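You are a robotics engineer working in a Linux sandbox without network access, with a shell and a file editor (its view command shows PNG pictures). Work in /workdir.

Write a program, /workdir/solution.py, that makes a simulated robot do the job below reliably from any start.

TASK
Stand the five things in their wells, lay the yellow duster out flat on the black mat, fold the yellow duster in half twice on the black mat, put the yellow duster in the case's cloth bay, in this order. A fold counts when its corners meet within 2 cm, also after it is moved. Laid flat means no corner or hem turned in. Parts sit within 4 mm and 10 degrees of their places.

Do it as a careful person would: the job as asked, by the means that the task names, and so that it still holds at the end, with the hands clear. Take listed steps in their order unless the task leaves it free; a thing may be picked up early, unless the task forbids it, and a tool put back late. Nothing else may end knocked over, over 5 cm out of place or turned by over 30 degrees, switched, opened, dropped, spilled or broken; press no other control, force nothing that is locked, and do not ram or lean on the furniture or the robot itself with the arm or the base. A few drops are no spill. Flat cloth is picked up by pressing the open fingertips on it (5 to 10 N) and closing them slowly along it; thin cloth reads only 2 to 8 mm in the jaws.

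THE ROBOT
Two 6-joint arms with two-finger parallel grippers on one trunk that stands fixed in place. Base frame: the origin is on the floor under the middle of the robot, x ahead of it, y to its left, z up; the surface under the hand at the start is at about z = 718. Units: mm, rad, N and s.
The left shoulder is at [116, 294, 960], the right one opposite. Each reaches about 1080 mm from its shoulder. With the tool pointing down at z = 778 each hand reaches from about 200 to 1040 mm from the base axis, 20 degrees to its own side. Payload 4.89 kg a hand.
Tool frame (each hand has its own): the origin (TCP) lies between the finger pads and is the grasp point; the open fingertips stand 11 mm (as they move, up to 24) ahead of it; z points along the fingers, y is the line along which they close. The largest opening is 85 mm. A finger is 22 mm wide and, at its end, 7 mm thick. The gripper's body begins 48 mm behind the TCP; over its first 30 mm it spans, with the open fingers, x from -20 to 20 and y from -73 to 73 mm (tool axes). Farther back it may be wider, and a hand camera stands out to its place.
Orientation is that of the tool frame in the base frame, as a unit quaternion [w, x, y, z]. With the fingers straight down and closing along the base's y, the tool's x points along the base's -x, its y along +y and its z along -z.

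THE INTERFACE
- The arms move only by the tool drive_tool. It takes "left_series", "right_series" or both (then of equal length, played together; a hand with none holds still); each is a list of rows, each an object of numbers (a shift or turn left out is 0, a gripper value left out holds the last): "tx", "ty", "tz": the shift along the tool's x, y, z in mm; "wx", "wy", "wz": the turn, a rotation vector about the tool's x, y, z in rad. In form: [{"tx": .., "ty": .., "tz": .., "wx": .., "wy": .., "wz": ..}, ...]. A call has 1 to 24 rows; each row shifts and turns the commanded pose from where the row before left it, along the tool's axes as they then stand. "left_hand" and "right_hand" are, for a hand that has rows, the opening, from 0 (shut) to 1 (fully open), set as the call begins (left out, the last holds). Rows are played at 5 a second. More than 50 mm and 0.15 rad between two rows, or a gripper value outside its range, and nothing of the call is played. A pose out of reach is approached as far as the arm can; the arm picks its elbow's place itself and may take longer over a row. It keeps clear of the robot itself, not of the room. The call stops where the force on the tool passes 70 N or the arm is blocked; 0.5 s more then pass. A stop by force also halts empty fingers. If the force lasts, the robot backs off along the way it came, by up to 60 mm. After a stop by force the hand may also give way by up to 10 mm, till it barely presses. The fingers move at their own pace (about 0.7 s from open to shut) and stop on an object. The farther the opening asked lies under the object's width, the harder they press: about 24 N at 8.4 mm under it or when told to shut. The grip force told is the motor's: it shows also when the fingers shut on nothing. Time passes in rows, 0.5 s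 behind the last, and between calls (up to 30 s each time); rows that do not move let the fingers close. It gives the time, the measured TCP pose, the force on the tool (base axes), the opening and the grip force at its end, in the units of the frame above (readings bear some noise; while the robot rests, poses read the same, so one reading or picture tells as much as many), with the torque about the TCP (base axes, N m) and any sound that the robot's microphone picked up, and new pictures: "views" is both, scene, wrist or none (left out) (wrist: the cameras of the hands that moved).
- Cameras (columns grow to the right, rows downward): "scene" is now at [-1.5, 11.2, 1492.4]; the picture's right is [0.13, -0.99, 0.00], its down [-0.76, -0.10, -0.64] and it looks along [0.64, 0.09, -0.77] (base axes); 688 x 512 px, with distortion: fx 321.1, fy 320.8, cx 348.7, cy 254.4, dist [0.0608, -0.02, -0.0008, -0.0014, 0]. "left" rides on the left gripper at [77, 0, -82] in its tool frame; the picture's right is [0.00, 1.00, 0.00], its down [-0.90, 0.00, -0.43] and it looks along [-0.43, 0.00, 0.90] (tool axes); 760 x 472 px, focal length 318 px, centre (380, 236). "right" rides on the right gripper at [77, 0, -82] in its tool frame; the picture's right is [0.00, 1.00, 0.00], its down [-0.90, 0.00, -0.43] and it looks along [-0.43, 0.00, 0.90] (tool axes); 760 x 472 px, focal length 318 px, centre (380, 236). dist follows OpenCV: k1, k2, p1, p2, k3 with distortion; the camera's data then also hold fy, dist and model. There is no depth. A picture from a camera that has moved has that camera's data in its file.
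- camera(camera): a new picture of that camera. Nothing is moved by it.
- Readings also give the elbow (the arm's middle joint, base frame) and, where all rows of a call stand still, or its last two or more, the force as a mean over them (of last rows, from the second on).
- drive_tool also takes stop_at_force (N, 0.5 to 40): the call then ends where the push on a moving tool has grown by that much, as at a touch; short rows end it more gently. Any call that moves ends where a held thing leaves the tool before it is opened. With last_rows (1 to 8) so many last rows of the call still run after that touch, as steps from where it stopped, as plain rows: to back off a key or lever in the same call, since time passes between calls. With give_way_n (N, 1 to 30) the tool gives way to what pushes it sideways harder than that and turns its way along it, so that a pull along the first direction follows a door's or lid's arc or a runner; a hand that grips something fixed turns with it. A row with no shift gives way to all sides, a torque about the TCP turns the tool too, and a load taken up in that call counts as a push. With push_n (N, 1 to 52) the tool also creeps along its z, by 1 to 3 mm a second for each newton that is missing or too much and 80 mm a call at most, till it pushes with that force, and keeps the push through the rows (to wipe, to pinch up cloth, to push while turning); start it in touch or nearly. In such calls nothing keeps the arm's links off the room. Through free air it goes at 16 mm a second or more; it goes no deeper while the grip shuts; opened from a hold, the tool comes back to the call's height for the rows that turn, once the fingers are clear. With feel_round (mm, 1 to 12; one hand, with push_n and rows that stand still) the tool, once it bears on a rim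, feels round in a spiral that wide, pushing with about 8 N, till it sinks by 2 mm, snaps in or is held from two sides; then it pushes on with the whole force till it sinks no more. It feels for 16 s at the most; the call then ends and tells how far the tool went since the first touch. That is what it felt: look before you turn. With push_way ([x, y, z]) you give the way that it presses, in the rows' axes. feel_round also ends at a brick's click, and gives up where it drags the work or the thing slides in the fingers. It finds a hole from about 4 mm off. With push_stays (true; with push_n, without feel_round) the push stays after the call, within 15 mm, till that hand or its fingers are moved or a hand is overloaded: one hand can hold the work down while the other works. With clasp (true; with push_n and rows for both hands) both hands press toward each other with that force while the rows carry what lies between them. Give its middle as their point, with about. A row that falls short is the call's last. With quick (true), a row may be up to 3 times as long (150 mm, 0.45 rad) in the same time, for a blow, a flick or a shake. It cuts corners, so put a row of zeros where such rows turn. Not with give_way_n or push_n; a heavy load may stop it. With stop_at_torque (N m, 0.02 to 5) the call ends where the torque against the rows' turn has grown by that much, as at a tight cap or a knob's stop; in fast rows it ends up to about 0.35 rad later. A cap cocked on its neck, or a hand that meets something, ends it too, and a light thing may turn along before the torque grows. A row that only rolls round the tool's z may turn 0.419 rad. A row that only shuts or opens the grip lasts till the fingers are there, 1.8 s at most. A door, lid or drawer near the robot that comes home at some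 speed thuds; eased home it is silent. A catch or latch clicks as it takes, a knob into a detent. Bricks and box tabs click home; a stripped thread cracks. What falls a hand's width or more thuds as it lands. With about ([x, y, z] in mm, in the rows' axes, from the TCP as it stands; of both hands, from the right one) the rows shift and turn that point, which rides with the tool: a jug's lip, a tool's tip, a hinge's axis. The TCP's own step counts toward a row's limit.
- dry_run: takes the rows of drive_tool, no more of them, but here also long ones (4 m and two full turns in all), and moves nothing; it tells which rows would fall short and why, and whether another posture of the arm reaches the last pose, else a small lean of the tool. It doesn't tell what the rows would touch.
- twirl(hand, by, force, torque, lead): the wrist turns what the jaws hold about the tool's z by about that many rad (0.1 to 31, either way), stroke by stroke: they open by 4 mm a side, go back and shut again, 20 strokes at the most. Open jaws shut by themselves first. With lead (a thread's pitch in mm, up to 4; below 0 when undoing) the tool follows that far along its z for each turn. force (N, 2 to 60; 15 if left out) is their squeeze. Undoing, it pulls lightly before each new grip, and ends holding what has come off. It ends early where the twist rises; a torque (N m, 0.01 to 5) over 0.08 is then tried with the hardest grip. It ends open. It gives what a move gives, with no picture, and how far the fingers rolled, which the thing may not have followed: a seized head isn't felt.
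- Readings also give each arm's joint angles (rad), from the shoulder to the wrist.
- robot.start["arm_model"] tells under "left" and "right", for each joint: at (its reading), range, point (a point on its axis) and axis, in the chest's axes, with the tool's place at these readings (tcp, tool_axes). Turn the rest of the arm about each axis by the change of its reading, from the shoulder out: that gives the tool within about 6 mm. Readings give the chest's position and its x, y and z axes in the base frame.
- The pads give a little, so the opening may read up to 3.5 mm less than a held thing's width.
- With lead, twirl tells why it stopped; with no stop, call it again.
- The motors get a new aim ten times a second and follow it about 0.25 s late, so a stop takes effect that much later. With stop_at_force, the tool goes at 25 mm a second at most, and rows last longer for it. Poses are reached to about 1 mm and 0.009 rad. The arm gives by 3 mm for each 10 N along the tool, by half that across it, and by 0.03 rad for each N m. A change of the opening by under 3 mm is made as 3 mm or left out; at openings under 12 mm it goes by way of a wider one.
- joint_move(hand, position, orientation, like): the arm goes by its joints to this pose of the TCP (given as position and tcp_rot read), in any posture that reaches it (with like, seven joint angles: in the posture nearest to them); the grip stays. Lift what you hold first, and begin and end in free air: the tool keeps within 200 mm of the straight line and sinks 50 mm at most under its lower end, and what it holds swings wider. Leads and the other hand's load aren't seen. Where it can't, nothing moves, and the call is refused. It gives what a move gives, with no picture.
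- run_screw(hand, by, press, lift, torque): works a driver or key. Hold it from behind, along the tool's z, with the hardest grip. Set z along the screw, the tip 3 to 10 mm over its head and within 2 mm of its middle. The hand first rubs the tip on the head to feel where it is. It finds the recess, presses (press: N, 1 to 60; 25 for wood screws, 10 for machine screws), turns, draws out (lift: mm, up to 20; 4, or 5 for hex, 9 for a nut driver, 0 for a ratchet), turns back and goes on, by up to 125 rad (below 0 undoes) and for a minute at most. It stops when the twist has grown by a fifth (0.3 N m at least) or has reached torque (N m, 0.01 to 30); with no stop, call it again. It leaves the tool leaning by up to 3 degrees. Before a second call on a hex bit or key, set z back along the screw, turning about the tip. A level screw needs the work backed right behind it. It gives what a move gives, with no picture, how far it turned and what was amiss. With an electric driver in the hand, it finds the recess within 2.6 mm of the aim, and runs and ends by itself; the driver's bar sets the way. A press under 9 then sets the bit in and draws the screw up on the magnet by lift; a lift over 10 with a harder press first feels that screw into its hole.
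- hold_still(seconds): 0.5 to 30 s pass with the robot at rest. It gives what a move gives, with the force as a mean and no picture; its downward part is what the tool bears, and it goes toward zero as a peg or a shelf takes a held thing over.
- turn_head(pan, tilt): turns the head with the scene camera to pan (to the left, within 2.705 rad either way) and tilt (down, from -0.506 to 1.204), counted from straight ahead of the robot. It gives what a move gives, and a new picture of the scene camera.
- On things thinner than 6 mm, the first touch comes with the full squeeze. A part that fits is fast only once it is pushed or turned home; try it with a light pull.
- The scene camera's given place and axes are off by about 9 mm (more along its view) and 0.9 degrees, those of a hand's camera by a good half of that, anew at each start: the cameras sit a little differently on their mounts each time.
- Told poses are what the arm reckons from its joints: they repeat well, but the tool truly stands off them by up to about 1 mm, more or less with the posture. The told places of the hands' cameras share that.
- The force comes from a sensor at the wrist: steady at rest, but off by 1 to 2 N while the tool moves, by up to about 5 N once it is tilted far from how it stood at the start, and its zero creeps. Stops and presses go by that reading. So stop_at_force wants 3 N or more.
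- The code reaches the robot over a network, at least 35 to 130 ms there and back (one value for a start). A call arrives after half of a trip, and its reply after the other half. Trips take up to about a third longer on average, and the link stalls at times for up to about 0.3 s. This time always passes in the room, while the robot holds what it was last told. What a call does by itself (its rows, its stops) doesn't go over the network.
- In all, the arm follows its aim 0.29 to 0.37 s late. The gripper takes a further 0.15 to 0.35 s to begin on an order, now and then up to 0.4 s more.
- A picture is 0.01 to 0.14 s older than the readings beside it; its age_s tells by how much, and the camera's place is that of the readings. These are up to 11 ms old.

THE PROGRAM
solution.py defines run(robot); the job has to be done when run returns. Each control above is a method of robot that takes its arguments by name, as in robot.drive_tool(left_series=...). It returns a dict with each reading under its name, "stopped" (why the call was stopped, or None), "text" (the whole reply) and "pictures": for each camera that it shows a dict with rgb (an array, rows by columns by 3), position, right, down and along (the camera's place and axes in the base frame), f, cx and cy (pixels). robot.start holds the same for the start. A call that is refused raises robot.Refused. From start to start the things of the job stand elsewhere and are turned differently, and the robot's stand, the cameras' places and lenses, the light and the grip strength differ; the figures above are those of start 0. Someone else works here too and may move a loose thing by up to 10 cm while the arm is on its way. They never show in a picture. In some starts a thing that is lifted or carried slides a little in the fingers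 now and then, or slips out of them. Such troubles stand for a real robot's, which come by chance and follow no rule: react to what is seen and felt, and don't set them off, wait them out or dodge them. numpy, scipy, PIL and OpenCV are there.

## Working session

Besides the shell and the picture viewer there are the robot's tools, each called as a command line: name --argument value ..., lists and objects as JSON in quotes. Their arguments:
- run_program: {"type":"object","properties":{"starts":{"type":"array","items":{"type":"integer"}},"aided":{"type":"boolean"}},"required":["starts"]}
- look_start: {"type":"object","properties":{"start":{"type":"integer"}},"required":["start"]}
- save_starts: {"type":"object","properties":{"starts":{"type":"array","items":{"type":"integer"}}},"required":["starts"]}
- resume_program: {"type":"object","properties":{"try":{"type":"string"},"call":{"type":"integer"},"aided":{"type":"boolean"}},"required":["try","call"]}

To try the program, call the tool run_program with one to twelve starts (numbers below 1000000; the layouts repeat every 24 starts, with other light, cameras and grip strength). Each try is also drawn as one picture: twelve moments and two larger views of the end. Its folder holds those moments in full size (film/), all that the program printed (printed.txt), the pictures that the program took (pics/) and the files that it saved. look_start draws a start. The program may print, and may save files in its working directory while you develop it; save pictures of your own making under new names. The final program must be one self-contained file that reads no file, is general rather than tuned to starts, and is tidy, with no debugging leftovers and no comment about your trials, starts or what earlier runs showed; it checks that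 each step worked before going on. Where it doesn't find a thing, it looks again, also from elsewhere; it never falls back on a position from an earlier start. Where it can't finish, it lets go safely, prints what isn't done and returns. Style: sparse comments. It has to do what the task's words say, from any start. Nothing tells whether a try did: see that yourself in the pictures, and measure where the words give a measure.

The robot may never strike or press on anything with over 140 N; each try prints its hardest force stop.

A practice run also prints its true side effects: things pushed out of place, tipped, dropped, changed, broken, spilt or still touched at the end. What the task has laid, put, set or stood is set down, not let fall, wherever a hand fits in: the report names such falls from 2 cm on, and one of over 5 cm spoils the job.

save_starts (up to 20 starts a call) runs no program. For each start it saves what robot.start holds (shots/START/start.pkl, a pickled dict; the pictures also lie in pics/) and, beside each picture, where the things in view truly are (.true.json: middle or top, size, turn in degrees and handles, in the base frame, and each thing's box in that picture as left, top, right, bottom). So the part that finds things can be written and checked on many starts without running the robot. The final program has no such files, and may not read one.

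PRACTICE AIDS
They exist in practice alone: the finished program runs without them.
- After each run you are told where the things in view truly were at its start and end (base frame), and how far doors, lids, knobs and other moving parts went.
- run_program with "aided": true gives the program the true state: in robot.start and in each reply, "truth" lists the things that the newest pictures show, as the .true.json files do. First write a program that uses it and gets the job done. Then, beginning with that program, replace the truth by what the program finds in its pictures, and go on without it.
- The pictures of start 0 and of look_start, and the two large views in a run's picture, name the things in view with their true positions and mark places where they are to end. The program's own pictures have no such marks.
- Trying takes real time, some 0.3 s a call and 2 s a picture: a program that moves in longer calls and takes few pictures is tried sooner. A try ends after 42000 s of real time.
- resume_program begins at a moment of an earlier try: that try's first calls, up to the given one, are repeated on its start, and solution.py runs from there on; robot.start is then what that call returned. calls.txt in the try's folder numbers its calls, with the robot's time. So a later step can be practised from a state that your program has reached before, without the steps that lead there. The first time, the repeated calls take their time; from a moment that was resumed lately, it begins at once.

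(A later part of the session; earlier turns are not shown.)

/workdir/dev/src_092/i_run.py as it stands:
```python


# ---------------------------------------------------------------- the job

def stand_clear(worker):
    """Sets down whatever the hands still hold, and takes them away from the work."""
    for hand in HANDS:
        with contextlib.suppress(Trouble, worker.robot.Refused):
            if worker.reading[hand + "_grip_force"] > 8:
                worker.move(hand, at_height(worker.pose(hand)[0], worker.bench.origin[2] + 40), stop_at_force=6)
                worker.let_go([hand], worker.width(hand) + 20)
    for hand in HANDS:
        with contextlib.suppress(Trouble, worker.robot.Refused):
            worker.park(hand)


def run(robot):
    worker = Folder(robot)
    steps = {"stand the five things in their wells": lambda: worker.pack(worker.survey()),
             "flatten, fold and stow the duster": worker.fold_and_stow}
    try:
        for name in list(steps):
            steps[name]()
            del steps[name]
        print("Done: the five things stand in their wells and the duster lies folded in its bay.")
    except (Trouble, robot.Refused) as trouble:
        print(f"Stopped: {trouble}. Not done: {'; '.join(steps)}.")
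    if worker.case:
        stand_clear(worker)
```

```bash
cd /workdir && cat src/f_job.py src/i_run.py
```

```text
# ---------------------------------------------------------------- moving and looking

OVERVIEWS = [((-70, -160, 30), 400, np.pi / 2), ((-20, -180, 30), 340, np.pi / 2 + 0.65, 0.15),
             ((-160, -170, 30), 340, np.pi / 2 - 0.7, 0.15)]


class Worker(Body):
    """The robot at the bench: finds it, looks about and moves clear of what stands there."""

    def __init__(self, robot):
        super().__init__(robot)
        self.mount = {hand: np.zeros(6) for hand in HANDS}
        self.bench = self.case = self.home = self.white = self.hand = self.idle = None
        self.things = {}

    def look(self, camera):
        picture = self.robot.camera(camera=camera)["pictures"][camera]
        if camera == "scene":
            return View(picture)
        return View(picture, self.mount[camera], self.pose(camera), self.width(camera))

    def obstacles(self, things=None, case=None):
        solids = [block(self.bench, box) for box in [TABLE, BOARD] + POST + DESK]
        solids += [block(case or self.case or self.bench, box) for box in [CASE] + WALLS]
        return Obstacles(solids + [thing.solid() for thing in (self.things.values() if things is None else things)])

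    def clearance(self, points, grow=0.0):
        """How high points are over the table, the board or the case."""
        on_bench, on_case = self.bench.to_local(points), self.case.to_local(points)
        level = np.where(inside(on_bench, TABLE), 0.0, -200.0)
        level[inside(on_bench, BOARD, grow)] = BOARD_TOP
        for box in [CASE] + WALLS:
            level[inside(on_case, box, grow)] = box[5]
        return on_bench[..., 2] - level

    def balls(self, hand, p, rot, q, local):
        return np.vstack([placed(local, p, rot), arm_balls(self.chain[hand], q)])

    def ways(self, hand, start, goal):
        """Ways between two poses on which no joint passes its end, the low and straight ones first."""
        chain = self.chain[hand]
        for bend, rise, straight in itertools.product((0, 80, 170), (None, 0, 40, 90, 160, 240), (True, False)):
            level = max(start[0][2], goal[0][2]) + (rise or 0)
            ends = [start, goal] if rise is None else [(at_height(p, level), rot) for p, rot in (start, goal)]
            first, last = (chain.solve(*end, margin=-0.05) for end in ends)
            if first is None or last is None:
                continue
            count = int(max(np.abs(last - first).max() / 0.12, (length(ends[1][0] - ends[0][0]) + bend) / 35)) + 2
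            way = []
            for share in np.linspace(0, 1, count)[1:-1]:
                p, rot = chain.forward(first + (last - first) * share)[:2]
                p = ends[0][0] + (ends[1][0] - ends[0][0]) * share if straight else p
                way.append((p + unit(at_height(chain.base - p, 0)) * bend * np.sin(np.pi * share), rot))
            yield [ends[0], *way, ends[1], goal]

    def travel(self, hand, p, rot, grip=None, load=None, **options):
        """Goes to a pose through free air. load gives balls for what the hand carries."""
        chain, other = self.chain[hand], HANDS[hand == "left"]
        local = np.vstack([hand_balls(self.width(hand)), hand_balls(self.width(hand) if grip is None else grip)]
                          + ([] if load is None else [load]))
        obstacles = self.obstacles()
        idle = self.balls(other, *self.pose(other), self.joints(other), hand_balls(self.width(other)))

        def gap(pose):
            q = chain.solve(*pose, margin=-0.05)
            if q is None:
                return -np.inf
            balls = self.balls(hand, *pose, q, local)
            return min(obstacles.gap(balls), gap_between(balls, idle) - 20)

        if gap(self.pose(hand)) == -np.inf:
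            self.move(hand, self.pose(hand)[0] + unit(chain.base + UP * 100 - self.pose(hand)[0]) * 40)
        start = self.pose(hand)
        ends, gaps = np.array([start[0], p]), np.array([max(gap(start), -40), max(gap((p, rot)), 0)])
        for margin in (20, 6):
            for way in self.ways(hand, start, (p, rot)):
                if all(gap(pose) > min(margin, *(gaps - 2 + length(ends - pose[0]) * np.where(gaps < 0, 0.7, 0.1)))
                       for pose in way):
                    way = [b for a, b in zip([start] + way, way)
                           if length(a[0] - b[0]) > 0.05 or not np.allclose(a[1], b[1], atol=1e-3)] or way[-1:]
                    return self.follow({hand: way}, grip=None if grip is None else {hand: grip}, **options)
        raise Trouble(f"there is no free way for the {hand} hand")

    def vantage(self, hand, target, distance, yaw, lean=0.0):
        """A pose within reach, as near as may be to the one asked, from which the hand's camera sees the target."""
        chain, obstacles = self.chain[hand], self.obstacles()
        outward = unit(at_height(target - chain.base, 0))
        for farther, tip in itertools.product((0, 50, 110), np.arange(0, 0.9, 0.08)):
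            rot = turn(np.cross(outward, UP) * tip) @ facing(yaw, lean)
            p = target - rot @ (LENS + unit([-0.36, 0, 0.93]) * (distance + farther))
            q = chain.solve(p, rot, margin=0.25)
            if q is not None and obstacles.gap(self.balls(hand, p, rot, q, hand_balls(85))) > 25:
                return p, rot
        return None

    def look_from(self, hand, target, distance, yaw, lean=0.0):
        """Pictures of a place on the bench: one, or none where the hand can't get there."""
        pose = self.vantage(hand, self.bench.to_room(target), distance, self.bench.yaw + yaw, lean)
        with contextlib.suppress(Trouble):
            if pose and not self.travel(hand, *pose, grip=85):
                self.jaws({hand: 85})
                return [self.look(hand)]
        return []

    def rest(self, hand):
        """A pose that keeps a hand out of the way."""
        def room(pose):
            return min(obstacles.gap(self.balls(hand, *pose, chain.solve(*pose), hand_balls(85))), 20)

        chain, obstacles = self.chain[hand], self.obstacles()
        return max(((np.array([x, np.sign(chain.base[1]) * y, 1080]), facing(0.0))
                    for x, y in ((480, 560), (380, 300), (360, 200), (380, 100))), key=room)

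    def park(self, hand):
        self.travel(hand, *self.rest(hand))

    def find_bench(self):
        view = View(self.robot.start["pictures"]["scene"])
        guess = Frame([750, 0, 721], 0.0)
        for pan in (0.0, -0.5, 0.5, None):
            score, self.bench = match_sketch(view, guess, (130, -20), (465, 245), 0, 600,
                                             np.radians(np.arange(0, 360, 4)), 12)
            if score > 0.52:
                self.bench = match_sketch(view, self.bench, (130, -20), (465, 245), 0, 20,
                                          np.radians(np.arange(-4, 4.1)), 4)[1]
                return
            if pan is not None:
                self.reading = self.robot.turn_head(pan=pan, tilt=0.87)
                view = self.look("scene")
        raise Trouble("the case and the mat are not to be seen")

    def survey(self):
        """Finds the bench exactly, and with it how the working hand's camera sits. Returns the pictures taken."""
        self.find_bench()
        wells = self.bench.to_room([-180, 0, 0])
        self.hand, self.idle = sorted(HANDS, key=lambda h: length(wells - self.chain[h].base))
        self.park(self.idle)
        sightings = []
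        for place in [OVERVIEWS[0], (MAT, 430, np.pi / 2), OVERVIEWS[1], ((-185, -5, 43), 200, 2.4), OVERVIEWS[2]]:
            middle, half = (MAT, (235, 235)) if place[0] is MAT else ((-110, 0, FOAM_TOP), (175, 140))
            for view in self.look_from(self.hand, *place):
                score, seeming = match_sketch(view, self.bench, middle[:2], half, middle[2], 40 if sightings else 80,
                                              np.radians(np.arange(-4, 4.1)), 2.5)
                if score > 0.4:
                    self.bench = self.bench if sightings else seeming
                    sightings.append((view, seeming, middle))
        if len(sightings) < 3:
            raise Trouble("the case is not to be seen from close by")
        self.mount[self.hand], self.bench = calibrate(sightings, self.bench)
        self.case = self.bench
        views = [view for view, _, _ in sightings]
        table = self.bench.grid(np.arange(-250, 100, 10), np.arange(190, 260, 10))
        self.white = np.median(np.vstack([v.sample(v.smooth, table)[v.sample(v.clear, table) > 0.5] for v in views]), 0)
        return views


# ---------------------------------------------------------------- the job

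STEPS = ("stand the five things in their wells", "lay the duster flat", "fold the duster in half",
         "fold the duster again", "put the duster in its bay with its corners together")


def stand_clear(worker):
    """Sets down whatever the hands still hold, and takes them away from the work."""
    for hand in HANDS:
        with contextlib.suppress(Trouble, worker.robot.Refused):
            if worker.reading[hand + "_grip_force"] > 8:
                worker.move(hand, at_height(worker.pose(hand)[0], worker.bench.origin[2] + 40), stop_at_force=6)
                worker.let_go([hand], worker.width(hand) + 20)
    for hand in HANDS:
        with contextlib.suppress(Trouble, worker.robot.Refused):
            worker.park(hand)


def run(robot):
    worker = Folder(robot)
    try:
        worker.pack(worker.survey())
        worker.fold_and_stow()
        print("Done: the five things stand in their wells and the duster lies folded in its bay.")
    except (Trouble, robot.Refused) as trouble:
        print(f"Stopped: {trouble}. Not done: {'; '.join(STEPS[worker.steps_done:])}.")
    if worker.case:
        stand_clear(worker)
```

```bash
cd /workdir && cat src/h_fold.py
```

```text
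# ---------------------------------------------------------------- handling the duster

PINCH_LEVEL = 26.0
# To lay hanging cloth down, the hands go along rows of: way still to go, height, lean where the reach calls for it.
# Drawn in over the table's edge, its tips can't be tucked under; elsewhere they have to meet the mat at a slant.
OVER_EDGE = [(415, 370, 0.9), (395, 280, 0.75), (315, 160, 0.45), (195, 85, 0.15), (0, 48, 0)]
AT_A_SLANT = [(415, 370, 0.9), (390, 335, 0.8), (250, 280, 0.6), (110, 115, 0.3), (50, 70, 0.1), (-25, 48, 0)]
# Ways to draw the duster out and what each is worth: bearing, and 1 if the held hem leads or -1 if it is turned over.
DRAWS = {(90, 1): 1.0, (180, 1): 1.0, (-90, 1): 0.85, (90, -1): 0.7, (180, -1): 0.7, (-90, -1): 0.6}
# Way beyond a corner and height of the shut fingertips as they pat it down.
PAT = [(-45, 60), (-45, 13), (-45, 13), (-18, 11), (-8, 3), (-8, 2), (-8, 2), (-8, 2), (-8, 60)]
# Several layers are clamped where an end or a corner hangs over one of the table's edges.
EDGES = [Frame([TABLE[1], MAT[1], 0], 0.0), Frame([MAT[0], TABLE[2], 0], -np.pi / 2)]
# Rows of x from that edge, height, lean and opening for the fingertip that goes under them: to clamp them, to turn
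# the halved duster's end over onto its far end, and to hoist the folded one. TOW runs along the bay's diagonal.
CLAMP = [(40, 30, 0.45, 76), (37, -25, 0.6, 76), (7, -45, 0.85, 76), (7, 4, 0.85, 76), (7, 4, 0.85, 50),
         (7, 4, 0.85, 25), (7, 4, 0.85, 0)]
FAR_END = -221
TURN_OVER = [(12, 70, 0.5, 0), (12, 130, 0.25, 0), (-48, 128, 0, 0), (FAR_END + 110, 95, -0.3, 0),
             (FAR_END + 53, 55, -0.3, 0), (FAR_END + 31, 26, -0.3, 0)]
HOIST = [(12, 70, 0.6, 0), (-10, 160, 0.5, 0), (-70, 270, 0.4, 0)]
DIAGONAL = -np.pi / 4
TOW = [(-135, 255, 0.6, 0), (-120, 212, 0.6, 0), (-42, 165, 0.6, 0), (12, 118, 0.6, 0), (48, 68, 0.5, 0),
       (77, 27, 0.45, 28)]

# facing is the angle from the open side to the end or corner that is clamped, aside the clamp's way from its middle.
Course = collections.namedtuple("Course", "facing overhang aside rows in_case")


class Folder(Packer):
    """track is where the duster was last clamped; gathered points to the hem that the last pinch has shortened, and
    open_side is the bearing of the side where the hems of the first fold meet."""
    track, gathered, open_side, steps_done = EDGES[0], np.zeros(3), 0.0, 0

    def send(self, goals, grip=None):
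        """Takes the hands to their poses, or to rest if they have none, in the order that works."""
        goals = {hand: goals.get(hand) or self.rest(hand) for hand in HANDS}
        for hands in ([self.hand, self.idle], [self.idle, self.hand], [self.hand, self.idle]):
            with contextlib.suppress(Trouble):
                if not any(self.travel(hand, *goals[hand], grip=grip) for hand in hands):
                    return
            for hand in hands:
                with contextlib.suppress(Trouble):
                    self.park(hand)
        raise Trouble("there is no free way for the hands")

    def floor(self, point):
        """Height over the table of what lies under a point of the bench frame."""
        return -self.clearance(self.bench.to_room([at_height(point, 0)]))[0]

    def see_cloth(self, target):
        try:
            self.park(self.idle)
        except Trouble:
            self.send({})
        views = [view for yaw in (2.0, 0, -2.0)
                 for view in self.look_from(self.hand, target, 470 if on_mat(target) else 380, np.pi / 2 + yaw, 0.05)]
        return Spread(views, self.bench, self.white, 3 + np.clip(self.floor(target), 0, BAY_FLOOR))

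    def find_cloth(self, first=MAT):
        for target in (first, self.bench.to_local(self.case.origin), MAT, MAT + [0, 200, 0], np.array([0, -170, 0])):
            with contextlib.suppress(Trouble):
                spread = self.see_cloth(target)
                return spread if length(spread.middle - target) < 160 else self.see_cloth(spread.middle)
        raise Trouble("the duster is not to be seen")

    def hand_paths(self, hand, side, splays, rows):
        """Poses and joints with which a hand can follow one end of a line, with its camera outward or inward."""
        chain = self.chain[hand]
        for roll in (side > 0, side < 0):
            path = []
            for x, y, height, angle, span, lean in rows:
                splay = np.interp(height, (45, 100), splays)
                p = self.bench.to_room([x, y, height] + heading(angle) * (span / 2 + 18 * splay) * side)
                rot = turn(UP * (self.bench.yaw + angle)) @ turn([lean, 0, 0]) @ turn([0, splay * side, 0])
                rot = rot @ facing(np.pi * roll)
                q = chain.solve(p, rot, margin=0.05)
                if q is None or q[2] < 0.25 or p[0] < 175 or path and np.abs(q - path[-1][2]).max() > 1:
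                    break
                path.append((p, rot, q))
            else:
                yield path

    def paths(self, stations):
        """Ways for the hands to carry a line through stations: its middle (x, y), height, bearing, span and lean.

        A line with no span takes one hand. Two hands lean apart as far as their wrists need.
        """
        rows, obstacles = [stations[0]], self.obstacles()
        for first, last in zip(stations, stations[1:]):
            count = int(length(np.subtract(last, first) * [1, 1, 1, 150, 1, 150]) / 30) + 1
            rows += list(np.linspace(first, last, count + 1)[1:])
        rows.append(rows[-1] + [0, 0, 60, 0, 0, 0])
        teams = [(HANDS, splays) for splays in ((0, 0), (0.1, 0.1), (0.1, 0.2), (0.1, 0.3), (0.1, 0.42), (0.2, 0.42))]
        for team, splays in teams if rows[0][4] else [([self.hand], (0, 0)), ([self.idle], (0, 0))]:
            for sides in ((-1, 1), (1, -1)):
                for paths in itertools.product(*(self.hand_paths(*end, splays, rows) for end in zip(team, sides))):
                    moments = ([self.balls(hand, *state, hand_balls(50)) for hand, state in zip(team, states)]
                               for states in zip(*paths))
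                    if all((len(arms) < 2 or gap_between(*arms) > 38) and obstacles.gap(np.vstack(arms)) > 0
                           for arms in moments):
                        yield {hand: [state[:2] for state in path[:-1]] for hand, path in zip(team, paths)}

    def edge_path(self, track, course):
        """The least splay, and the poses, with which the hand clamps the cloth on a track and follows the course."""
        def reach(frame, x, height, lean, opening):
            for more in (0, 0.15, 0.3, 0.45) if height > 160 else (0,):
                axes = frame.axes @ turn([0, lean + more, 0])
                rot = axes @ turn([splay, 0, 0]) @ facing(np.pi / 2 + roll)
                p = frame.to_room([x, course.aside, height]) - rot[:, 2] * tip_reach(opening) - axes[:, 0] * opening / 2
                q = chain.solve(p, rot)
                if q is not None and q[2] > 0.3:
                    arm = self.balls(self.hand, p, rot, q, hand_balls(opening))
                    gaps = obstacles.gap(arm) + 1, gap_between(arm, idle) - 35, trunk.gap(arm[arm[:, 3] < 50]) - 25
                    return (p, rot, q) if min(gaps) > 0 else None
            return None

        chain, obstacles, rest = self.chain[self.hand], self.obstacles(), self.rest(self.idle)
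        idle = self.balls(self.idle, *rest, self.chain[self.idle].solve(*rest), hand_balls(85))
        trunk = Obstacles([block(Frame([0, 0, 0], 0.0), box) for box in TRUNK])
        rows = [(self.bench.beyond(track), *row) for row in CLAMP + course.rows]
        rows += [(self.case.beyond(Frame([0, 0, 0], DIAGONAL)), *row) for row in course.in_case]
        for splay, roll in itertools.product((0, 0.2, -0.2, 0.4, -0.4, 0.6, -0.6), (0, np.pi)):
            path = list(itertools.takewhile(bool, itertools.starmap(reach, rows)))
            if len(path) == len(rows) and np.abs(np.diff([q for _, _, q in path], axis=0)).max() < 2.9:
                return abs(splay), [state[:2] for state in path]
        return np.inf, None

    def press(self, paths, opening):
        """Presses the open fingertips on the cloth where the paths begin."""
        poses = {hand: path[0] for hand, path in paths.items()}
        self.send({hand: (p + UP * 70, rot) for hand, (p, rot) in poses.items()}, opening)
        self.follow({hand: [(p + UP * rise, rot) for rise in (12, 5, 0, 0, 0, 0)] for hand, (p, rot) in poses.items()},
                    step=20)
        self.jaws(dict.fromkeys(poses, opening), rows=3, push_n=6)

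    def let_go(self, hands, opening=44):
        self.jaws(dict.fromkeys(hands, opening), rows=4)
        self.follow({hand: [compose(self.pose(hand), (UP * -60, np.eye(3)))] for hand in hands}, step=25)

    def carry(self, paths, step):
        """Takes what the hands hold to the end of the paths, cutting tight corners, or else back to where it was."""
        places = np.array([[p for p, _ in path] for path in paths.values()])
        ahead = list(range(1, places.shape[1]))
        for _ in range(2):
            for cut in (0, 40, 80, 0):
                if not self.follow({hand: [path[i] for i in ahead] for hand, path in paths.items()}, step=step):
                    return
                gaps = length(places - [[self.pose(hand)[0]] for hand in paths]).max(axis=0)
                here, *ahead = ahead[gaps[ahead].argmin():]
                ahead = [i for i in ahead if gaps[i] > cut or i == ahead[-1]]
            ahead = list(range(here - 1, 0, -1))

    def shift(self, paths, opening, thickest, step):
        """Pinches the cloth and carries it along the paths. Returns the hands whose pinch was empty or too thick."""
        self.press(paths, opening)
        self.jaws(dict.fromkeys(paths, 0), rows=5, push_n=6)
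        poor = [hand for hand in paths if not 0.6 < self.width(hand) < thickest]
        if not poor:
            self.carry(paths, step)
        self.let_go(list(paths))
        return poor

    def axis(self, spread, course):
        """The line through the folded duster's middle, from its far end to the one that is to be clamped."""
        corners = spread.square()[0]
        middles = (corners + np.roll(corners, 1, axis=0)) / 2
        return max(((ends[i - 2], ends[i]) for ends in (middles, corners) for i in range(4)),
                   key=lambda line: unit(line[1] - line[0]) @ heading(self.open_side + course.facing))

    def slide_out(self, spread, size, track, course):
        """Presses on the folded duster and slides it till it hangs over the table's edge.

        track is a frame on that edge, in the bench frame. Returns the one on which the duster then truly lies.
        """
        for _ in range(4):
            far, near = self.axis(spread, course)
            angle = bearing(near - far)
            middle, goal = far + heading(angle) * size / 2, track.to_room([course.overhang - size / 2, 0, 0])
            askew = wrap(angle - track.yaw)
            if np.all(np.abs((goal - middle) @ track.axes + UP * askew) < [4, 10, 0.06]):
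                return Frame(far - heading(angle) * track.to_local(far)[0], angle)
            pivot = MAT if abs(askew) > 0.4 else middle
            legs = [(middle, askew), (pivot, askew), (pivot, 0), (goal + unit(goal - pivot) * 1.5, 0)]
            paths = next((paths for yaw in (track.yaw + np.pi / 2, track.yaw) for paths in self.paths(
                [(*p[:2], PINCH_LEVEL - 2, yaw + turned, 0, 0) for p, turned in legs])), None)
            if not paths:
                break
            self.press(paths, 60)
            self.follow({hand: [(at_height(p, self.pose(hand)[0][2]), rot) for p, rot in path]
                         for hand, path in paths.items()}, step=16, swing=0.11, push_n=6)
            self.open_side += sum(rotvec(self.pose(hand)[1] @ path[0][1].T)[2] for hand, path in paths.items())
            self.let_go(list(paths), 60)
            spread = self.find_cloth(goal)
        raise Trouble("the duster won't slide to the table's edge")

    def choose_track(self, spread, course, failed):
        """The handiest place on the table's edges from which the hand can follow the course."""
        efforts = {}
        for edge, y in itertools.product(EDGES, np.arange(-105, 106, 21)):
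            track = edge.beyond(Frame([0, y, 0], 0.0))
            splay = sum(self.edge_path(track.beyond(Frame([0, 15 * k, 0], 0.05 * k)), course)[0] for k in (-1, 0, 1))
            swing = abs(wrap(edge.yaw - self.open_side - course.facing)) * spread.share ** 2
            efforts[track] = (abs(track.to_local(spread.middle)[1]) + 130 * splay ** 2 + 500 * swing
                              + sum(200 for other in failed if length(other.origin - track.origin) < 50))
        return min(efforts.items(), key=lambda item: item[1])

    def clamp(self, spread, *courses):
        """Clamps all layers for the handiest of the courses. Returns the hand's path along it."""
        def stopped(i):
            return self.follow({self.hand: [path[i]] * 2}, step=12, grip={self.hand: CLAMP[i][3]})

        size, failed = length(np.subtract(*self.axis(spread, courses[0]))), []
        for _ in range(4):
            track, effort, course = min(((*self.choose_track(spread, course, failed), course) for course in courses),
                                        key=lambda choice: choice[1])
            if effort == np.inf:
                break
            with contextlib.suppress(Trouble):
                self.track = self.slide_out(spread, size, track, course)
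                if path := self.edge_path(self.track, course)[1]:
                    self.send({self.hand: path[0]}, CLAMP[0][3])
                    done = next((i for i in range(1, len(CLAMP)) if stopped(i)), len(CLAMP)) - 1
                    if CLAMP[done][3] == 0 and 0.6 < self.width(self.hand) < 8:
                        return path[done:]
                    for i in range(done, -1, -1):
                        stopped(i)
            failed.append(track)
            courses = [course._replace(overhang=course.overhang - 4) for course in courses]
            spread = self.find_cloth()
        raise Trouble("the duster could not be taken at the table's edge")

    def far_end_shift(self):
        """How far the end that lies on the mat has been drawn beyond its planned place."""
        planned = self.bench.beyond(self.track).beyond(Frame([FAR_END, 0, 0], 0.0))
        xs = np.arange(-50, 90)
        self.jaws({self.hand: 0})
        depth = cloth_depth(self.look(self.hand), planned.grid(xs, np.arange(-100, 100), 3), self.white, 0.15)[40:-40]
        hem = xs[np.nonzero((depth[:, :-1] < 0) & (depth[:, 1:] > 0))[1]] + 0.5
        return planned.axes[:, 0] * (np.median(hem) if len(hem) > 40 else 0)

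    def sweeps(self, spread, first, last, degrees, flip):
        """Paths that lift the duster by two holds on a hem, or by one, and draw it out over the mat."""
        a, b = (spread.ring[hold.index] + np.cross(UP, hold.along) * 8 for hold in (first, last))
        span, toward = length(b - a), np.radians(degrees)
        angle = bearing(b - a if span else first.along)
        end = angle + wrap(toward + flip * np.pi / 2 - angle)
        aside = (SIDE / 2 - MARGIN - span / 2) * (int(last.before_corner) - int(first.after_corner)) / 2 * (span > 0)
        drop = np.hypot(SIDE - 15, SIDE - MARGIN - span)
        level = PINCH_LEVEL + max(min(self.floor(a), self.floor(b)), 0)
        course = OVER_EDGE if degrees > 0 else AT_A_SLANT
        for leaning, short in ((0, 0), (flip, 0), (flip, -25), (0, 25), (0, 60)):
            beyond = (drop - 300) * 0.65 * (degrees > 0) - short
            places = [MAT + heading(end) * aside + heading(toward) * (130 + beyond - way) for way, _, _ in course]
            stations = [(*(a + b)[:2] / 2, height, angle, span, 0) for height in (level, level + 70)]
            stations += [(*(spread.middle + MAT)[:2] / 2, drop + 40, angle, span, 0.3 * leaning),
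                         (*places[0][:2], drop + 60, end, span, course[0][2] * leaning)]
            stations += [(*p[:2], z, end, span, lean * leaning) for p, (_, z, lean) in zip(places, course)][1:]
            yield from self.paths(stations)

    def shake_out(self, spread, shunned, draws):
        """Lifts and draws out the duster in the most promising way.

        Places where a pinch was poor are added to shunned; a draw that leaves it only nearly flat loses in worth.
        """
        def promise(choice):
            gaps = [length(spread.ring[hold.index] - place) for hold in choice[1:] for place in shunned]
            return choice[0] * (0.1 if min(gaps, default=99) < 25 else 1)

        tried, best = [], (0, None, None)
        for choice in sorted(spread.choices(), key=promise, reverse=True):
            _, first, last = choice
            if promise(choice) > best[0] and all(abs(first.index - i) + abs(last.index - k) > 20 for i, k in tried):
                tried.append((first.index, last.index))
                for draw, worth in sorted(draws.items(), key=lambda item: -item[1]):
                    swing = wrap(np.radians(draw[0] + 90 * draw[1]) - bearing(first.along))
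                    worth *= promise(choice) * (1 - abs(swing) / 15)
                    paths = worth > best[0] and next(self.sweeps(spread, first, last, *draw), None)
                    best = (worth, draw, paths) if paths else best
        _, draw, paths = best
        if not paths:
            raise Trouble("the duster is out of reach")
        thickest = 2.65 if len(shunned) < 2 and spread.share < 0.7 else 30
        before, places = list(shunned), {hand: self.bench.to_local(paths[hand][0][0]) * [1, 1, 0] for hand in paths}
        shunned += places.values()
        poor = self.shift(paths, 50, thickest, 45)
        shunned[:] = poor and before + [places[hand] for hand in poor]
        self.gathered = heading(np.radians(draw[0]))
        if spread.share > 0.85:
            draws[draw] *= 0.75
            draws.update({key: worth / max(draws.values()) for key, worth in draws.items()})

    def pat(self, spread):
        """Pushes corners of the open duster that stand up outward and down. Tells whether there were any."""
        curls = spread.curls()
        for corner in curls:
            outward = unit(corner - spread.middle)
            paths = next(self.paths([(*(corner + outward * way)[:2], tip_reach(0) + height,
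                                      bearing(outward) + np.pi / 2, 0, 0) for way, height in PAT]), None)
            if paths:
                with contextlib.suppress(Trouble):
                    self.send({hand: path[0] for hand, path in paths.items()}, 0)
                    self.carry(paths, 8)
        return bool(curls)

    def fold(self, spread):
        """Lifts the flat duster by its middle line and lays it down doubled."""
        corners = spread.square()[0]
        middles = (corners + np.roll(corners, 1, axis=0)) / 2 + 2 * self.gathered
        lines = sorted([middles[::2], middles[1::2]], key=lambda line: abs(line[1] - line[0])[1])
        for over_edge, toward, way, aside, (a, b) in itertools.product(
                (True, False), (np.pi / 2, np.pi), (90, 55, 20), (0, 35, -35), lines):
            track = Frame(MAT + turn(UP * toward) @ [way, aside, 0], toward)
            edge = -inside(track.grid(-np.arange(900), [0]), TABLE).sum()
            course = [(edge - 50, 205), (edge - 45, 120), (edge + 40, 95)] if over_edge else [
                (edge + 30, 205), (edge + 35, 170), (edge + 150, 130)]
            course += [(-60, 62), (0, 42)]
            angle, span = bearing(b - a), length(b - a) - 40
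            for swing in sorted((wrap(toward + side * np.pi / 2 - angle) for side in (-1, 1)), key=abs):
                stations = [(*(a + b)[:2] / 2, height, angle, span, 0) for height in (PINCH_LEVEL, course[0][1])]
                stations += [(*track.to_room([x, 0, height]), angle + swing, span, 0) for x, height in course]
                for paths in self.paths(stations):
                    self.open_side = toward + np.pi
                    return self.shift(paths, 44, 6, 22)
        raise Trouble("the duster is out of reach")

    def fold_again(self, spread):
        """Takes the halved duster by one end, near its loose corners, and turns that over onto the other."""
        path = self.clamp(spread, *(Course(side * np.pi / 2, 30, -13 * side, TURN_OVER, []) for side in (-1, 1)))
        self.carry({self.hand: path[:4]}, 20)
        # A deeper hold draws the far end along and also lengthens the held end, so its shift counts twice.
        # The hold also puckers the end, which draws its corners in.
        shift = 2 * self.far_end_shift() + 3 * heading(self.bench.yaw + self.open_side)
        self.carry({self.hand: [(p + shift, rot) for p, rot in path[3:]]}, 20)
        self.let_go([self.hand])

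    def stow(self, spread):
        """Lifts the folded duster by its four corners, so that they stay together, and draws it into the bay."""
        course = Course(wrap(self.open_side - self.track.yaw) / 2, 45, 0, HOIST, TOW)
        self.carry({self.hand: self.clamp(spread, course)}, 18)
        self.let_go([self.hand], TOW[-1][3])

    def stowed(self, spread):
        """Whether the duster lies in the bay, folded, with its corners together."""
        corners, stray = spread.square()
        within = inside(self.case.to_local(self.bench.to_room(spread.ring)), BAY).all()
        if not (within and spread.smooth() and stray < 18 and 0.215 < spread.share < 0.285):
            return False
        corner = Frame(at_height(corners[np.argmax(corners @ heading(DIAGONAL))], BAY_FLOOR + 3), DIAGONAL)
        views = [view for yaw in (-0.8, 0, 0.8)
                 for view in self.look_from(self.hand, corner.to_room([-20, 0, 0]), 170, DIAGONAL + np.pi + yaw, 0.42)]
        return corner_gap(views, self.bench.beyond(corner), self.white) < 21.5

    def fold_and_stow(self):
        """Goes on from what each look shows, and begins anew from the flat duster where a step has gone wrong."""
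        self.steps_done = 1
        made, troubles, shunned, draws, target = -1, 0, [], dict(DRAWS), MAT
        for looks_left in range(80, 0, -1):
            spread = self.find_cloth(target)
            if self.pat(spread):
                spread = self.find_cloth()
            folds, target = spread.folds(), MAT
            if made == 2 and self.stowed(spread):
                return
            if made == 2 and looks_left < 20 or troubles > 7:
                break
            made = folds if folds is not None and folds <= made + 1 and on_mat(spread.ring).all() else -1
            self.steps_done = 2 + made
            try:
                if made < 0:
                    self.shake_out(spread, shunned, draws)
                elif made < 2:
                    draws = dict(DRAWS)
                    (self.fold_again if made else self.fold)(spread)
                else:
                    self.stow(spread)
                    target = self.bench.to_local(self.case.to_room([30, 0, 0]))
            except Trouble as trouble:
                print(f"Looking again: {trouble}.")
                troubles += 1
        raise Trouble("the duster won't lie as it should")
```

```bash
cd /workdir && cat src/g_pack.py; cat dev/kin.py
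```

```text
# ---------------------------------------------------------------- standing the things in their wells

WELL_VIEWS = [((-170, 0, 60), 270, 2.9), ((-170, 0, 60), 270, 1.7)]
# How far above a thing's foot the fingers end.
GRIP_LEVEL = {"tin": 21.5, "cleaner": 42, "oil": 31, "slide": 33, "tuner": 24}


def grips_from_above(name):
    """Ways to hold a thing to stand it up: the tool's pose in the thing's frame, the width held, and a cost."""
    size = SIZES[name]
    leans = np.radians([0, -12, 12, -24, 24, -36, 36, -47, -57, -66, -78, -90])
    for lean, inset, side in itertools.product(leans, (17, 11, 6), range(1 if name in PROFILES else 2)):
        rot, width = facing(side * np.pi / 2, lean), size[1 - side]
        height = GRIP_LEVEL[name] + inset * np.cos(lean) + 9 * abs(np.sin(lean)) - size[2] / 2
        if lean or inset == 17:
            yield (UP * height - rot[:, 2] * (tip_reach(width) - inset), rot), width, lean ** 2 + (17 - inset) / 15


def grips_from_beside(name):
    size = SIZES[name]
    leans, sides = np.radians([0, -15, 15, -30, 30]), range(0, 4, 4 if name in PROFILES else 1)
    for lean, way, height, side in itertools.product(leans, (-1, 1), (-5, -15, 8), sides):
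        rot, width = facing(side * np.pi / 2, way * np.pi / 2 + lean), size[1 - side % 2]
        yield (UP * height - rot[:, 2] * (tip_reach(width) - 8), rot), width, lean ** 2 + abs(height + 5) / 15


class Packer(Worker):

    def seat(self, name, case=None):
        case = case or self.case
        middle = case.to_room([*WELLS[name][:2], WELL_FLOOR + SIZES[name][2] / 2])
        return Thing(name, middle, case.axes, FOAM_TOP - WELL_FLOOR)

    def seated(self, name):
        return name in self.things and self.things[name].sunk > 0

    def evidence(self, views, name, thing=None):
        others = [other for other in self.things.values() if other.name != name]
        return [Evidence(view, name, self.white, self.bench,
                         [other for other in others
                          if not thing or length(other.middle - view.place) < length(thing.middle - view.place)])
                for view in views]

    def find_case(self, views):
        """Looks for the case, which is loose, where it was and then, if its rim fits badly, farther off."""
        def likeness(fit):
            case, share = fit
            return share + 0.3 * (fit is fits[0]) + sum(
                max(fitness(self.evidence(views, name), self.seat(name, case))[0],
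                    fit_case(case, sights, [name], (3,), with_rim=False)[1]) for name in WELLS)

        sights = [(view, view.clear) for view in views]
        fits = [fit_case(self.case, sights, [], (9, 4, 2))]
        if fits[0][1] < 0.7:
            guesses = [match_sketch(view, self.case, RIM[:2], (195, 120), FOAM_TOP, 130,
                                    np.radians(np.arange(-36, 37, 3)), 4)[1] for view in views[:2]]
            fits += [fit_case(guess, sights, [], (9, 4, 2)) for guess in guesses]
            fits = [max(fits, key=likeness)]
        if fits[0][1] > 0.35:
            self.case = fits[0][0]

    def find_things(self, views=None):
        """Finds all five, with a closer look at those that are unclear or don't stand upright."""
        places = WELL_VIEWS if all(map(self.seated, SIZES)) else OVERVIEWS + WELL_VIEWS[:1]
        views = views or [view for place in places for view in self.look_from(self.hand, *place)]
        self.find_case(views)
        scores, self.things = {}, {name: self.seat(name) for name in SIZES if self.seated(name)}
        for name in SIZES:
            scores[name], self.things[name] = self.find(views, name)
            if scores[name] < 0.38:
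                del self.things[name]
        for name in SIZES:
            thing = self.things.get(name)
            if not (thing and (thing.sunk or scores[name] > 0.57 and thing.axes[2, 2] > 0.85)):
                self.search(name)

    def search(self, name):
        """Looks closely where a thing seems to be, and then all over the bench."""
        hunch, best = self.things.pop(name, None), 0.42
        spots = [(-280, -190, 30), (120, -190, 30), (-80, -40, 30), (-330, 30, 0), (-150, 170, 0), (100, 150, 0), MAT]
        for count, spot in enumerate([self.bench.to_local(hunch.middle)] + spots if hunch else spots):
            views = [view for yaw in (-0.9, 0.9)
                     for view in self.look_from(self.hand, spot, 260, np.pi / 2 + yaw, 0.15)]
            score, thing = self.find(views, name, hunch) if views else (0, None)
            if score > best:
                best, self.things[name] = score, thing
            if best > (0.48 if hunch and count == 0 else 0.55):
                return

    def find(self, views, name, hunch=None):
        """Looks for a thing in its well first, then anywhere. Gives how well it fits, and the thing."""
        seat = self.seat(name)
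        evidence = self.evidence(views, name, seat)
        score = fitness(evidence, snap(evidence, seat, (3, 2, 1), (0.8, 0.8, 0.1, 0.003, 0.003, 0.003)))[0]
        if score > 0.47:
            return score, seat
        free = find_thing(self.evidence(views, name), name, self.bench, self.clearance, hunch)
        return free if free[0] > score and length(free[1].middle - seat.middle) > 8 else (max(score, free[0]), seat)

    def access(self, thing, grip, openings, obstacles, picking):
        """The best turn about a thing's own axis to reach it with a grip: (cost, tool pose, opening), or None."""
        chain, options = self.chain[self.hand], []
        axes = thing.axes
        if thing.round:
            axes = tool_axes(axes[:, 2], np.cross(UP, axes[:, 2]) if abs(axes[2, 2]) < 0.99 else self.bench.axes[:, 1])
        for angle in np.linspace(0, 2 * np.pi, 36 if thing.round else 2, endpoint=False):
            p, rot = compose((thing.middle, axes @ turn(UP * angle)), grip)
            back = unit(UP - rot[:, 2]) * 65 if picking else UP * 40
            joints = [chain.solve(p + back * k, rot, margin=0.03) for k in (0, 0.5, 1)]
            if any(q is None for q in joints) or np.abs(joints[0] - joints[2]).max() > 1:
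                continue
            q = joints[0]
            strain = (2 * ramp(-q[2], -0.6, 0) ** 2 + 0.05 * abs(q[5]) + 0.5 * ramp(abs(q[5]), 2.85, 3.05)
                      + ramp(abs(np.cos(q[4])), 0.5, 1) + (1 + rot[2, 2]))
            for narrower, opening in enumerate(openings):
                local = hand_balls(opening)
                balls = [self.balls(self.hand, p + back * k, rot, q, local) for k, q in zip((0, 0.5, 1), joints)]
                balls = np.vstack(balls + [placed(hand_balls(openings[-1] - 8), p, rot)])
                balls[:, 3] += np.minimum(balls[:, 3] - 3.7, 20) * 0.3
                gap = obstacles.gap(balls)
                if gap > 0.5:
                    options.append((strain + 3 / (gap + 1.5) + 0.15 * narrower, (p, rot), opening))
                if gap > 12:
                    break
        return min(options, key=lambda option: option[0], default=None)

    def plan(self, name, goal):
        """The best way to bring a thing to a goal: (cost, pick pose, opening, place pose, width), or None."""
        thing, plans = self.things[name], []
        others = [other for other in self.things.values() if other is not thing]
        if any(goal.meets(other) or other.meets(goal) for other in others):
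            return None
        obstacles = self.obstacles(others)
        for start in [thing] + (thing.twins() if name == "slide" and thing.axes[2, 2] < 0.5 else []):
            for grip, width, cost in grips_from_above(name) if goal.axes[2, 2] > 0.5 else grips_from_beside(name):
                if plans and cost > min(plan[0] for plan in plans):
                    continue
                place = self.access(goal, grip, [width + 10], obstacles, False)
                pick = place and self.access(start, grip, [width + 26, width + 16, width + 8], obstacles, True)
                if pick:
                    plans.append((cost + place[0] + pick[0], pick[1], pick[2], place[1], width))
        return min(plans, key=lambda plan: plan[0], default=None)

    def as_expected(self, view, near):
        """Whether the things about a place, as far as a picture shows them well, are still where they were."""
        for name, thing in self.things.items():
            evidence = self.evidence([view], name, thing)
            if not thing.sunk and length(thing.middle - near) < 200 and evidence[0].scores(thing)[1] > 0.7:
                if fitness(evidence, snap(evidence, thing, (3, 2, 1), (1, 1, 1, 0.03, 0.03, 0.03))) < 0.25:
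                    return False
        return True

    def pick(self, name, pose, opening, width):
        """Takes a thing up. Returns it as it lies in the tool's frame."""
        hand, thing = self.hand, self.things[name]
        p, rot = pose
        back = unit(UP - rot[:, 2])
        self.travel(hand, p + back * 65, rot, grip=opening)
        view = self.look(hand)
        if not self.as_expected(view, thing.middle):
            raise Trouble("something has been moved")
        seen = snap(self.evidence([view], name, thing), thing, (3, 2, 1), (0.5, 0.5, 0.05, 0.002, 0.002, 0.02))
        p, rot = compose((seen.middle, seen.axes), compose(inverse((thing.middle, thing.axes)), pose))
        if self.move(hand, p, rot, stop_at_force=8):
            self.move(hand, p + back * 65, rot)
            raise Trouble(f"the fingers met something at the {name}")
        self.jaws({hand: width + 3}, rows=2)
        self.jaws({hand: width - 12}, rows=3)
        if abs(self.width(hand) - width + 1) > 4:
            self.jaws({hand: opening}, rows=3)
            self.move(hand, p + back * 65, rot)
            raise Trouble(f"the {name} was missed")
        del self.things[name]
        held = seen.moved(*inverse(self.pose(hand)))
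        self.lift(held)
        return held

    def lift(self, held):
        """Lifts a thing clear; one near the table's edge is first stood upright and brought in low over the board."""
        hand, (p, rot) = self.hand, self.pose(self.hand)
        thing = held.moved(p, rot)
        overhang = -180 - self.bench.to_local(thing.middle)[1]
        if overhang > 15:
            self.move(hand, p + UP * (BOARD_TOP + 6 - self.bench.to_local(thing.skin())[:, 2].min()), rot, step=10)
            righting = turn(np.cross(thing.axes[:, 2], UP) * (thing.axes[2, 2] > 0.8))
            for share in (1, 0.7, 0.4):
                goal = Thing(held.name, thing.middle + self.bench.axes[:, 1] * overhang * share, righting @ thing.axes)
                rise = BOARD_TOP + 7 - self.bench.to_local(goal.skin())[:, 2].min()
                with contextlib.suppress(Trouble):
                    self.travel(hand, *compose((goal.middle + UP * rise, goal.axes), inverse((held.middle, held.axes))),
                                load=held.balls() + [0, 0, 0, 2], step=12, swing=0.08)
                    break
        self.move(hand, self.pose(hand)[0] + UP * 19, step=10)

    def in_hand(self, held, width):
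        """Looks how a thing now lies in the fingers."""
        if self.width(self.hand) < width - 5:
            raise Trouble(f"the {held.name} slipped from the fingers")
        view = self.look(self.hand)
        evidence = [Evidence(view, held.name, self.white, self.bench)]
        p, rot = view.tool
        ticks = np.arange(-12, 12.1, 1.5)
        shifts = np.array([(x, 0, z) for x in ticks for z in ticks])
        squared = tool_axes(held.axes[:, 2] * [1, 0, 1], np.array([0, 1.0, 0]))
        if not held.round:
            squared = max((squared @ turn(UP * k * np.pi / 2) for k in range(4)), key=lambda a: np.sum(a * held.axes))
        held = Thing(held.name, held.middle * [1, 0, 1], squared)
        tries = []
        for angle in np.radians([0, -4, 4, -8, 8, -13, 13, -19, 19, -26, 26]):
            thing = held.moved(p, rot @ turn([0, angle, 0]))
            scores = fitness(evidence, thing, shifts @ rot.T)
            tries.append((scores.max(), thing.moved(rot @ shifts[scores.argmax()], np.eye(3))))
        guesses = [held.moved(p, rot)] + [thing for _, thing in sorted(tries, key=lambda pair: -pair[0])[:3]]
        fits = [snap(evidence, guess, (3, 2, 1, 0.7), (0.5, 0.1, 0.5, 0.002, 0.01, 0.002), rot) for guess in guesses]
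        scores = [fitness(evidence, thing)[0] + 0.05 * (thing is fits[0]) for thing in fits]
        return fits[int(np.argmax(scores))].moved(*inverse(view.tool)), view

    def put(self, held, width, pose, goal):
        """Carries a thing to its goal and sets it down there, or else on a free spot."""
        hand, name = self.hand, held.name
        for attempt in range(8):
            try:
                if attempt == 5:
                    goal, pose = self.refuge(held, width)
                self.travel(hand, pose[0] + UP * (goal.sunk + 24), pose[1], load=held.balls(), step=35)
            except Trouble:
                continue
            self.jaws({hand: width - 12})
            held, view = self.in_hand(held, width)
            goal = self.well_in(view, held) if goal.sunk else goal
            before, pose = pose, self.aligned(held, pose[1], goal)
            if length(pose[0] - before[0]) < 6 and self.lower(pose, goal.sunk):
                break
        else:
            self.move(hand, at_height(self.pose(hand)[0], self.bench.origin[2] + 30), stop_at_force=6)
            goal = held.moved(*self.pose(hand))
        self.jaws({hand: width + 9}, rows=4)
        self.things[name] = goal
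        p, rot = self.pose(hand)
        self.move(hand, p + unit(UP * 1.5 - rot[:, 2]) * 60, step=25)

    def well_in(self, view, held):
        """The seat for a held thing, as the picture from above its well shows it."""
        usable = view.clear.copy()
        for thing in [*self.things.values(), held.moved(*view.tool)]:
            usable &= ~ndimage.binary_dilation(view.shadow(thing.skin(around=24)), iterations=2)
        empty = [name for name in WELLS if not self.seated(name)]
        case, share = fit_case(self.case, [(view, usable)], empty, (7, 3.5, 2))
        if share > 0.4:
            self.case = fit_case(case, [(view, usable)], [held.name], (2.5, 1.5), with_rim=False)[0]
        else:
            self.find_case([view])
        return self.seat(held.name)

    def lower(self, pose, depth):
        """Lowers what is held to a pose, feeling for the hole if it meets the rim. Returns whether it got there."""
        hand, (p, rot) = self.hand, pose
        self.move(hand, p + UP * (depth + 5), rot, step=10)
        self.move(hand, p - UP * 3, rot, step=2.5, stop_at_force=7)
        if depth and self.pose(hand)[0][2] > p[2] + 4:
            self.drive(**{hand + "_series": [STILL]}, push_n=8, feel_round=4, push_way=(-rot[2]).tolist())
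        if self.pose(hand)[0][2] < p[2] + (4 if depth else 8):
            return True
        self.move(hand, self.pose(hand)[0] + UP * 25, step=10)
        return False

    @staticmethod
    def aligned(held, rot, goal):
        """The tool pose, with axes near rot, that brings a held thing to the goal."""
        axes = rot @ held.axes
        if held.round:
            axes = tool_axes(goal.axes[:, 2], axes[:, 1])
        else:
            axes = goal.axes @ turn(UP * np.pi * (axes[:, 0] @ goal.axes[:, 0] < 0))
        return compose((goal.middle, axes), inverse((held.middle, held.axes)))

    def free_spots(self, thing, lying):
        """Poses on the board, clear of the rest, that stand a thing up or lay it with its top toward the arm."""
        others = np.array([other.middle for other in self.things.values() if other.name != thing.name] + [0 * UP])
        places = self.bench.to_room([(x, -208 if thing.axes[2, 2] > 0.95 else -185, BOARD_TOP)
                                     for x in range(-130, 81, 35)])
        places = places[~inside(self.case.to_local(places), CASE, 45)]
        for place in sorted(places, key=lambda p: -length(others - p).min())[:4]:
            axes = self.bench.axes
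            if lying and abs(thing.axes[2, 2]) < 0.7:
                axes = turn(UP * (bearing(self.chain[self.hand].base - place) - bearing(thing.axes[:, 2]))) @ thing.axes
                axes = tool_axes(at_height(axes[:, 2], 0), axes[:, 1])
            if length(others - place).min() > 70:
                yield Thing(thing.name, place - UP * Thing(thing.name, 0 * UP, axes).skin(around=36)[:, 2].min(), axes)

    def refuge(self, held, width):
        """A free spot for a held thing, and the tool's pose there."""
        grip, now = inverse((held.middle, held.axes)), held.moved(*self.pose(self.hand))
        for goal in itertools.chain(self.free_spots(now, False), self.free_spots(now, True)):
            place = self.access(goal, grip, [width + 10], self.obstacles(), False)
            if place:
                return goal, place[1]
        raise Trouble(f"there is no place to set the {held.name} down")

    def open_wells(self, filled, case=None):
        """The wells that a hand can get at while these are filled."""
        obstacles = self.obstacles([self.seat(name, case) for name in filled], case)
        return {name for name in WELLS if name not in filled and any(
            self.access(self.seat(name, case), grip, [width + 10], obstacles, False)
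            for grip, width, _ in grips_from_above(name))}

    def slide_case(self, shift):
        """Slides the case along the board by its front wall. Returns whether there was room for that."""
        hand, moved = self.hand, Frame(self.case.origin + shift, self.case.yaw)
        if any(inside(moved.to_local(thing.skin()), CASE, 4).any() for thing in self.things.values() if not thing.sunk):
            return False
        things = Obstacles([thing.solid() for thing in self.things.values()])
        for x, roll in itertools.product((-45, -10, 25, 60), (np.pi, 0)):
            p, rot = self.case.to_room([x, -112, 50]), facing(self.case.yaw + roll)
            states = [(q, rot, self.chain[hand].solve(q, rot)) for q in p + [0 * UP, UP * 70, shift, shift + UP * 70]]
            if all(state[2] is not None and things.gap(self.balls(hand, *state, hand_balls(26))) > 3
                   for state in states):
                self.travel(hand, p + UP * 70, rot, grip=26)
                if not self.move(hand, p, rot, stop_at_force=8):
                    self.jaws({hand: 0}, rows=4)
                    self.move(hand, p + shift, rot, stop_at_force=30)
                    self.case = Frame(self.case.origin + at_height(self.pose(hand)[0] - p, 0), self.case.yaw)
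                    self.things.update({name: self.seat(name) for name in filter(self.seated, SIZES)})
                    self.jaws({hand: 26}, rows=4)
                self.move(hand, self.pose(hand)[0] + UP * 70, step=25)
                return True
        return False

    def draw_case_in(self, filled):
        """Brings the case nearer if an empty well is out of reach. Returns whether it did."""
        way = self.case.axes @ [0.25, -1, 0]
        for distance in range(0, 66, 5):
            if len(self.open_wells(filled, Frame(self.case.origin + way * distance, self.case.yaw))) + len(filled) == 5:
                self.home = self.case.origin if self.home is None and distance else self.home
                return distance > 0 and self.slide_case(way * (distance + 6))
        return False

    def bring(self, goals):
        """Takes a thing to the first of these goals that can be reached. Returns that goal, if any."""
        for goal in goals:
            plan = self.plan(goal.name, goal)
            if plan:
                _, pick, opening, place, width = plan
                self.put(self.pick(goal.name, pick, opening, width), width, place, goal)
                return goal
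        return None

    def pack_next(self, shifted):
        """Stands a thing in its well unless that bars another, or else makes room. Returns whether it seated one."""
        done = list(filter(self.seated, WELLS))
        waiting = [name for name in GRIP_LEVEL if name in self.things and name not in done]
        reachable = self.open_wells(done)
        goal = self.bring(self.seat(name) for name in waiting if self.open_wells(done + [name]) == reachable - {name})
        if goal or self.draw_case_in(done):
            return bool(goal) and self.seated(goal.name)
        spots = (spot for times, lying, name in itertools.product(range(3), (False, True), waiting)
                 if shifted[name] == times for spot in self.free_spots(self.things[name], lying))
        goal = self.bring(spots) or self.bring(map(self.seat, waiting))
        if not goal:
            raise Trouble("what is left can't be reached" if waiting else "what is left is not to be seen")
        shifted[goal.name] += not goal.sunk
        return self.seated(goal.name)

    def pack(self, views):
        shifted = collections.Counter()
        for _ in range(20):
            self.find_things(views)
            views = None
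            try:
                if all(map(self.seated, SIZES)):
                    home, self.home = self.home, None
                    if home is None or not self.slide_case(home - self.case.origin):
                        return
                while not all(map(self.seated, SIZES)) and self.pack_next(shifted):
                    pass
            except Trouble as trouble:
                print(f"Looking again: {trouble}.")
        if not all(map(self.seated, SIZES)):
            raise Trouble("not in its well: " + ", ".join(name for name in SIZES if not self.seated(name)))
exec(open('/workdir/dev/t21.py').read().split('\nif __name')[0])
SP={}
for k,d in pickle.load(open('/workdir/dev/spreads.pkl','rb')).items(): SP[k]=Spread.__new__(Spread);SP[k].__dict__=d
def fake(n):
    w=mk(n);w.reading=dict(w.reading);w.log=[]
    def follow(paths,step=0,swing=0,grip=None,**k):
        for h,P in paths.items():
            if not P: continue
            p,rot=P[-1];q=w.chain[h].solve(p,rot,-1)
            if q is None: w.log.append('noIK');continue
            x,y,z,s=Rotation.from_matrix(rot).as_quat();w.reading.update({h+'_position':p,h+'_tcp_rot':[s,x,y,z],h+'_joint angles':np.insert(q,2,0)})
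        for h,o in (grip or {}).items(): w.reading[h+'_width']=max(o,2)
    def jaws(o,*a,**k):
        for h,v in o.items(): w.reading[h+'_width']=max(v,2)
    w.follow,w.jaws,w.look=follow,jaws,lambda h:1
    sh=w.shift
    def shift(P,*a):
        ps=list(P.values());w.log.append('%d/%d'%(length(ps[0][0][0]-ps[-1][0][0]),max(np.degrees(np.arccos(min(1,-q[2,2]))) for p,q in ps[0])));return sh(P,*a)
    w.shift=shift
    def see(target=MAT):
        try: w.park(w.idle)
        except Trouble: w.send({})
        n=len([view for yaw in (2.0, 0, -2.0) for view in w.look_from(w.hand, target, 470, np.pi / 2 + yaw, 0.05)])
        if n<3: w.log.append('views%d'%n)
    w.see=see
    return w
if __name__=='__main__':
  KS=sys.argv[1].split(',')
  for n in map(int,sys.argv[2:]):
    w=fake(n);t0=time.time();print(n,end=': ')
    for k in KS:
        w.log=[]
        try:
            w.see()
            if SP[k].folds()==0: w.fold(SP[k]);w.log.append('F')
            else: w.shake_out(SP[k],[],dict(DRAWS));w.log.append('SENW'[round(bearing(w.gathered)/1.57)+1])
        except Trouble as e: w.log.append('!'+str(e)[-12:]);s=fake(n);w.reading=s.reading
        print(''.join(w.log),end=' ',flush=True)
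    print(round(time.time()-t0),'s')
```

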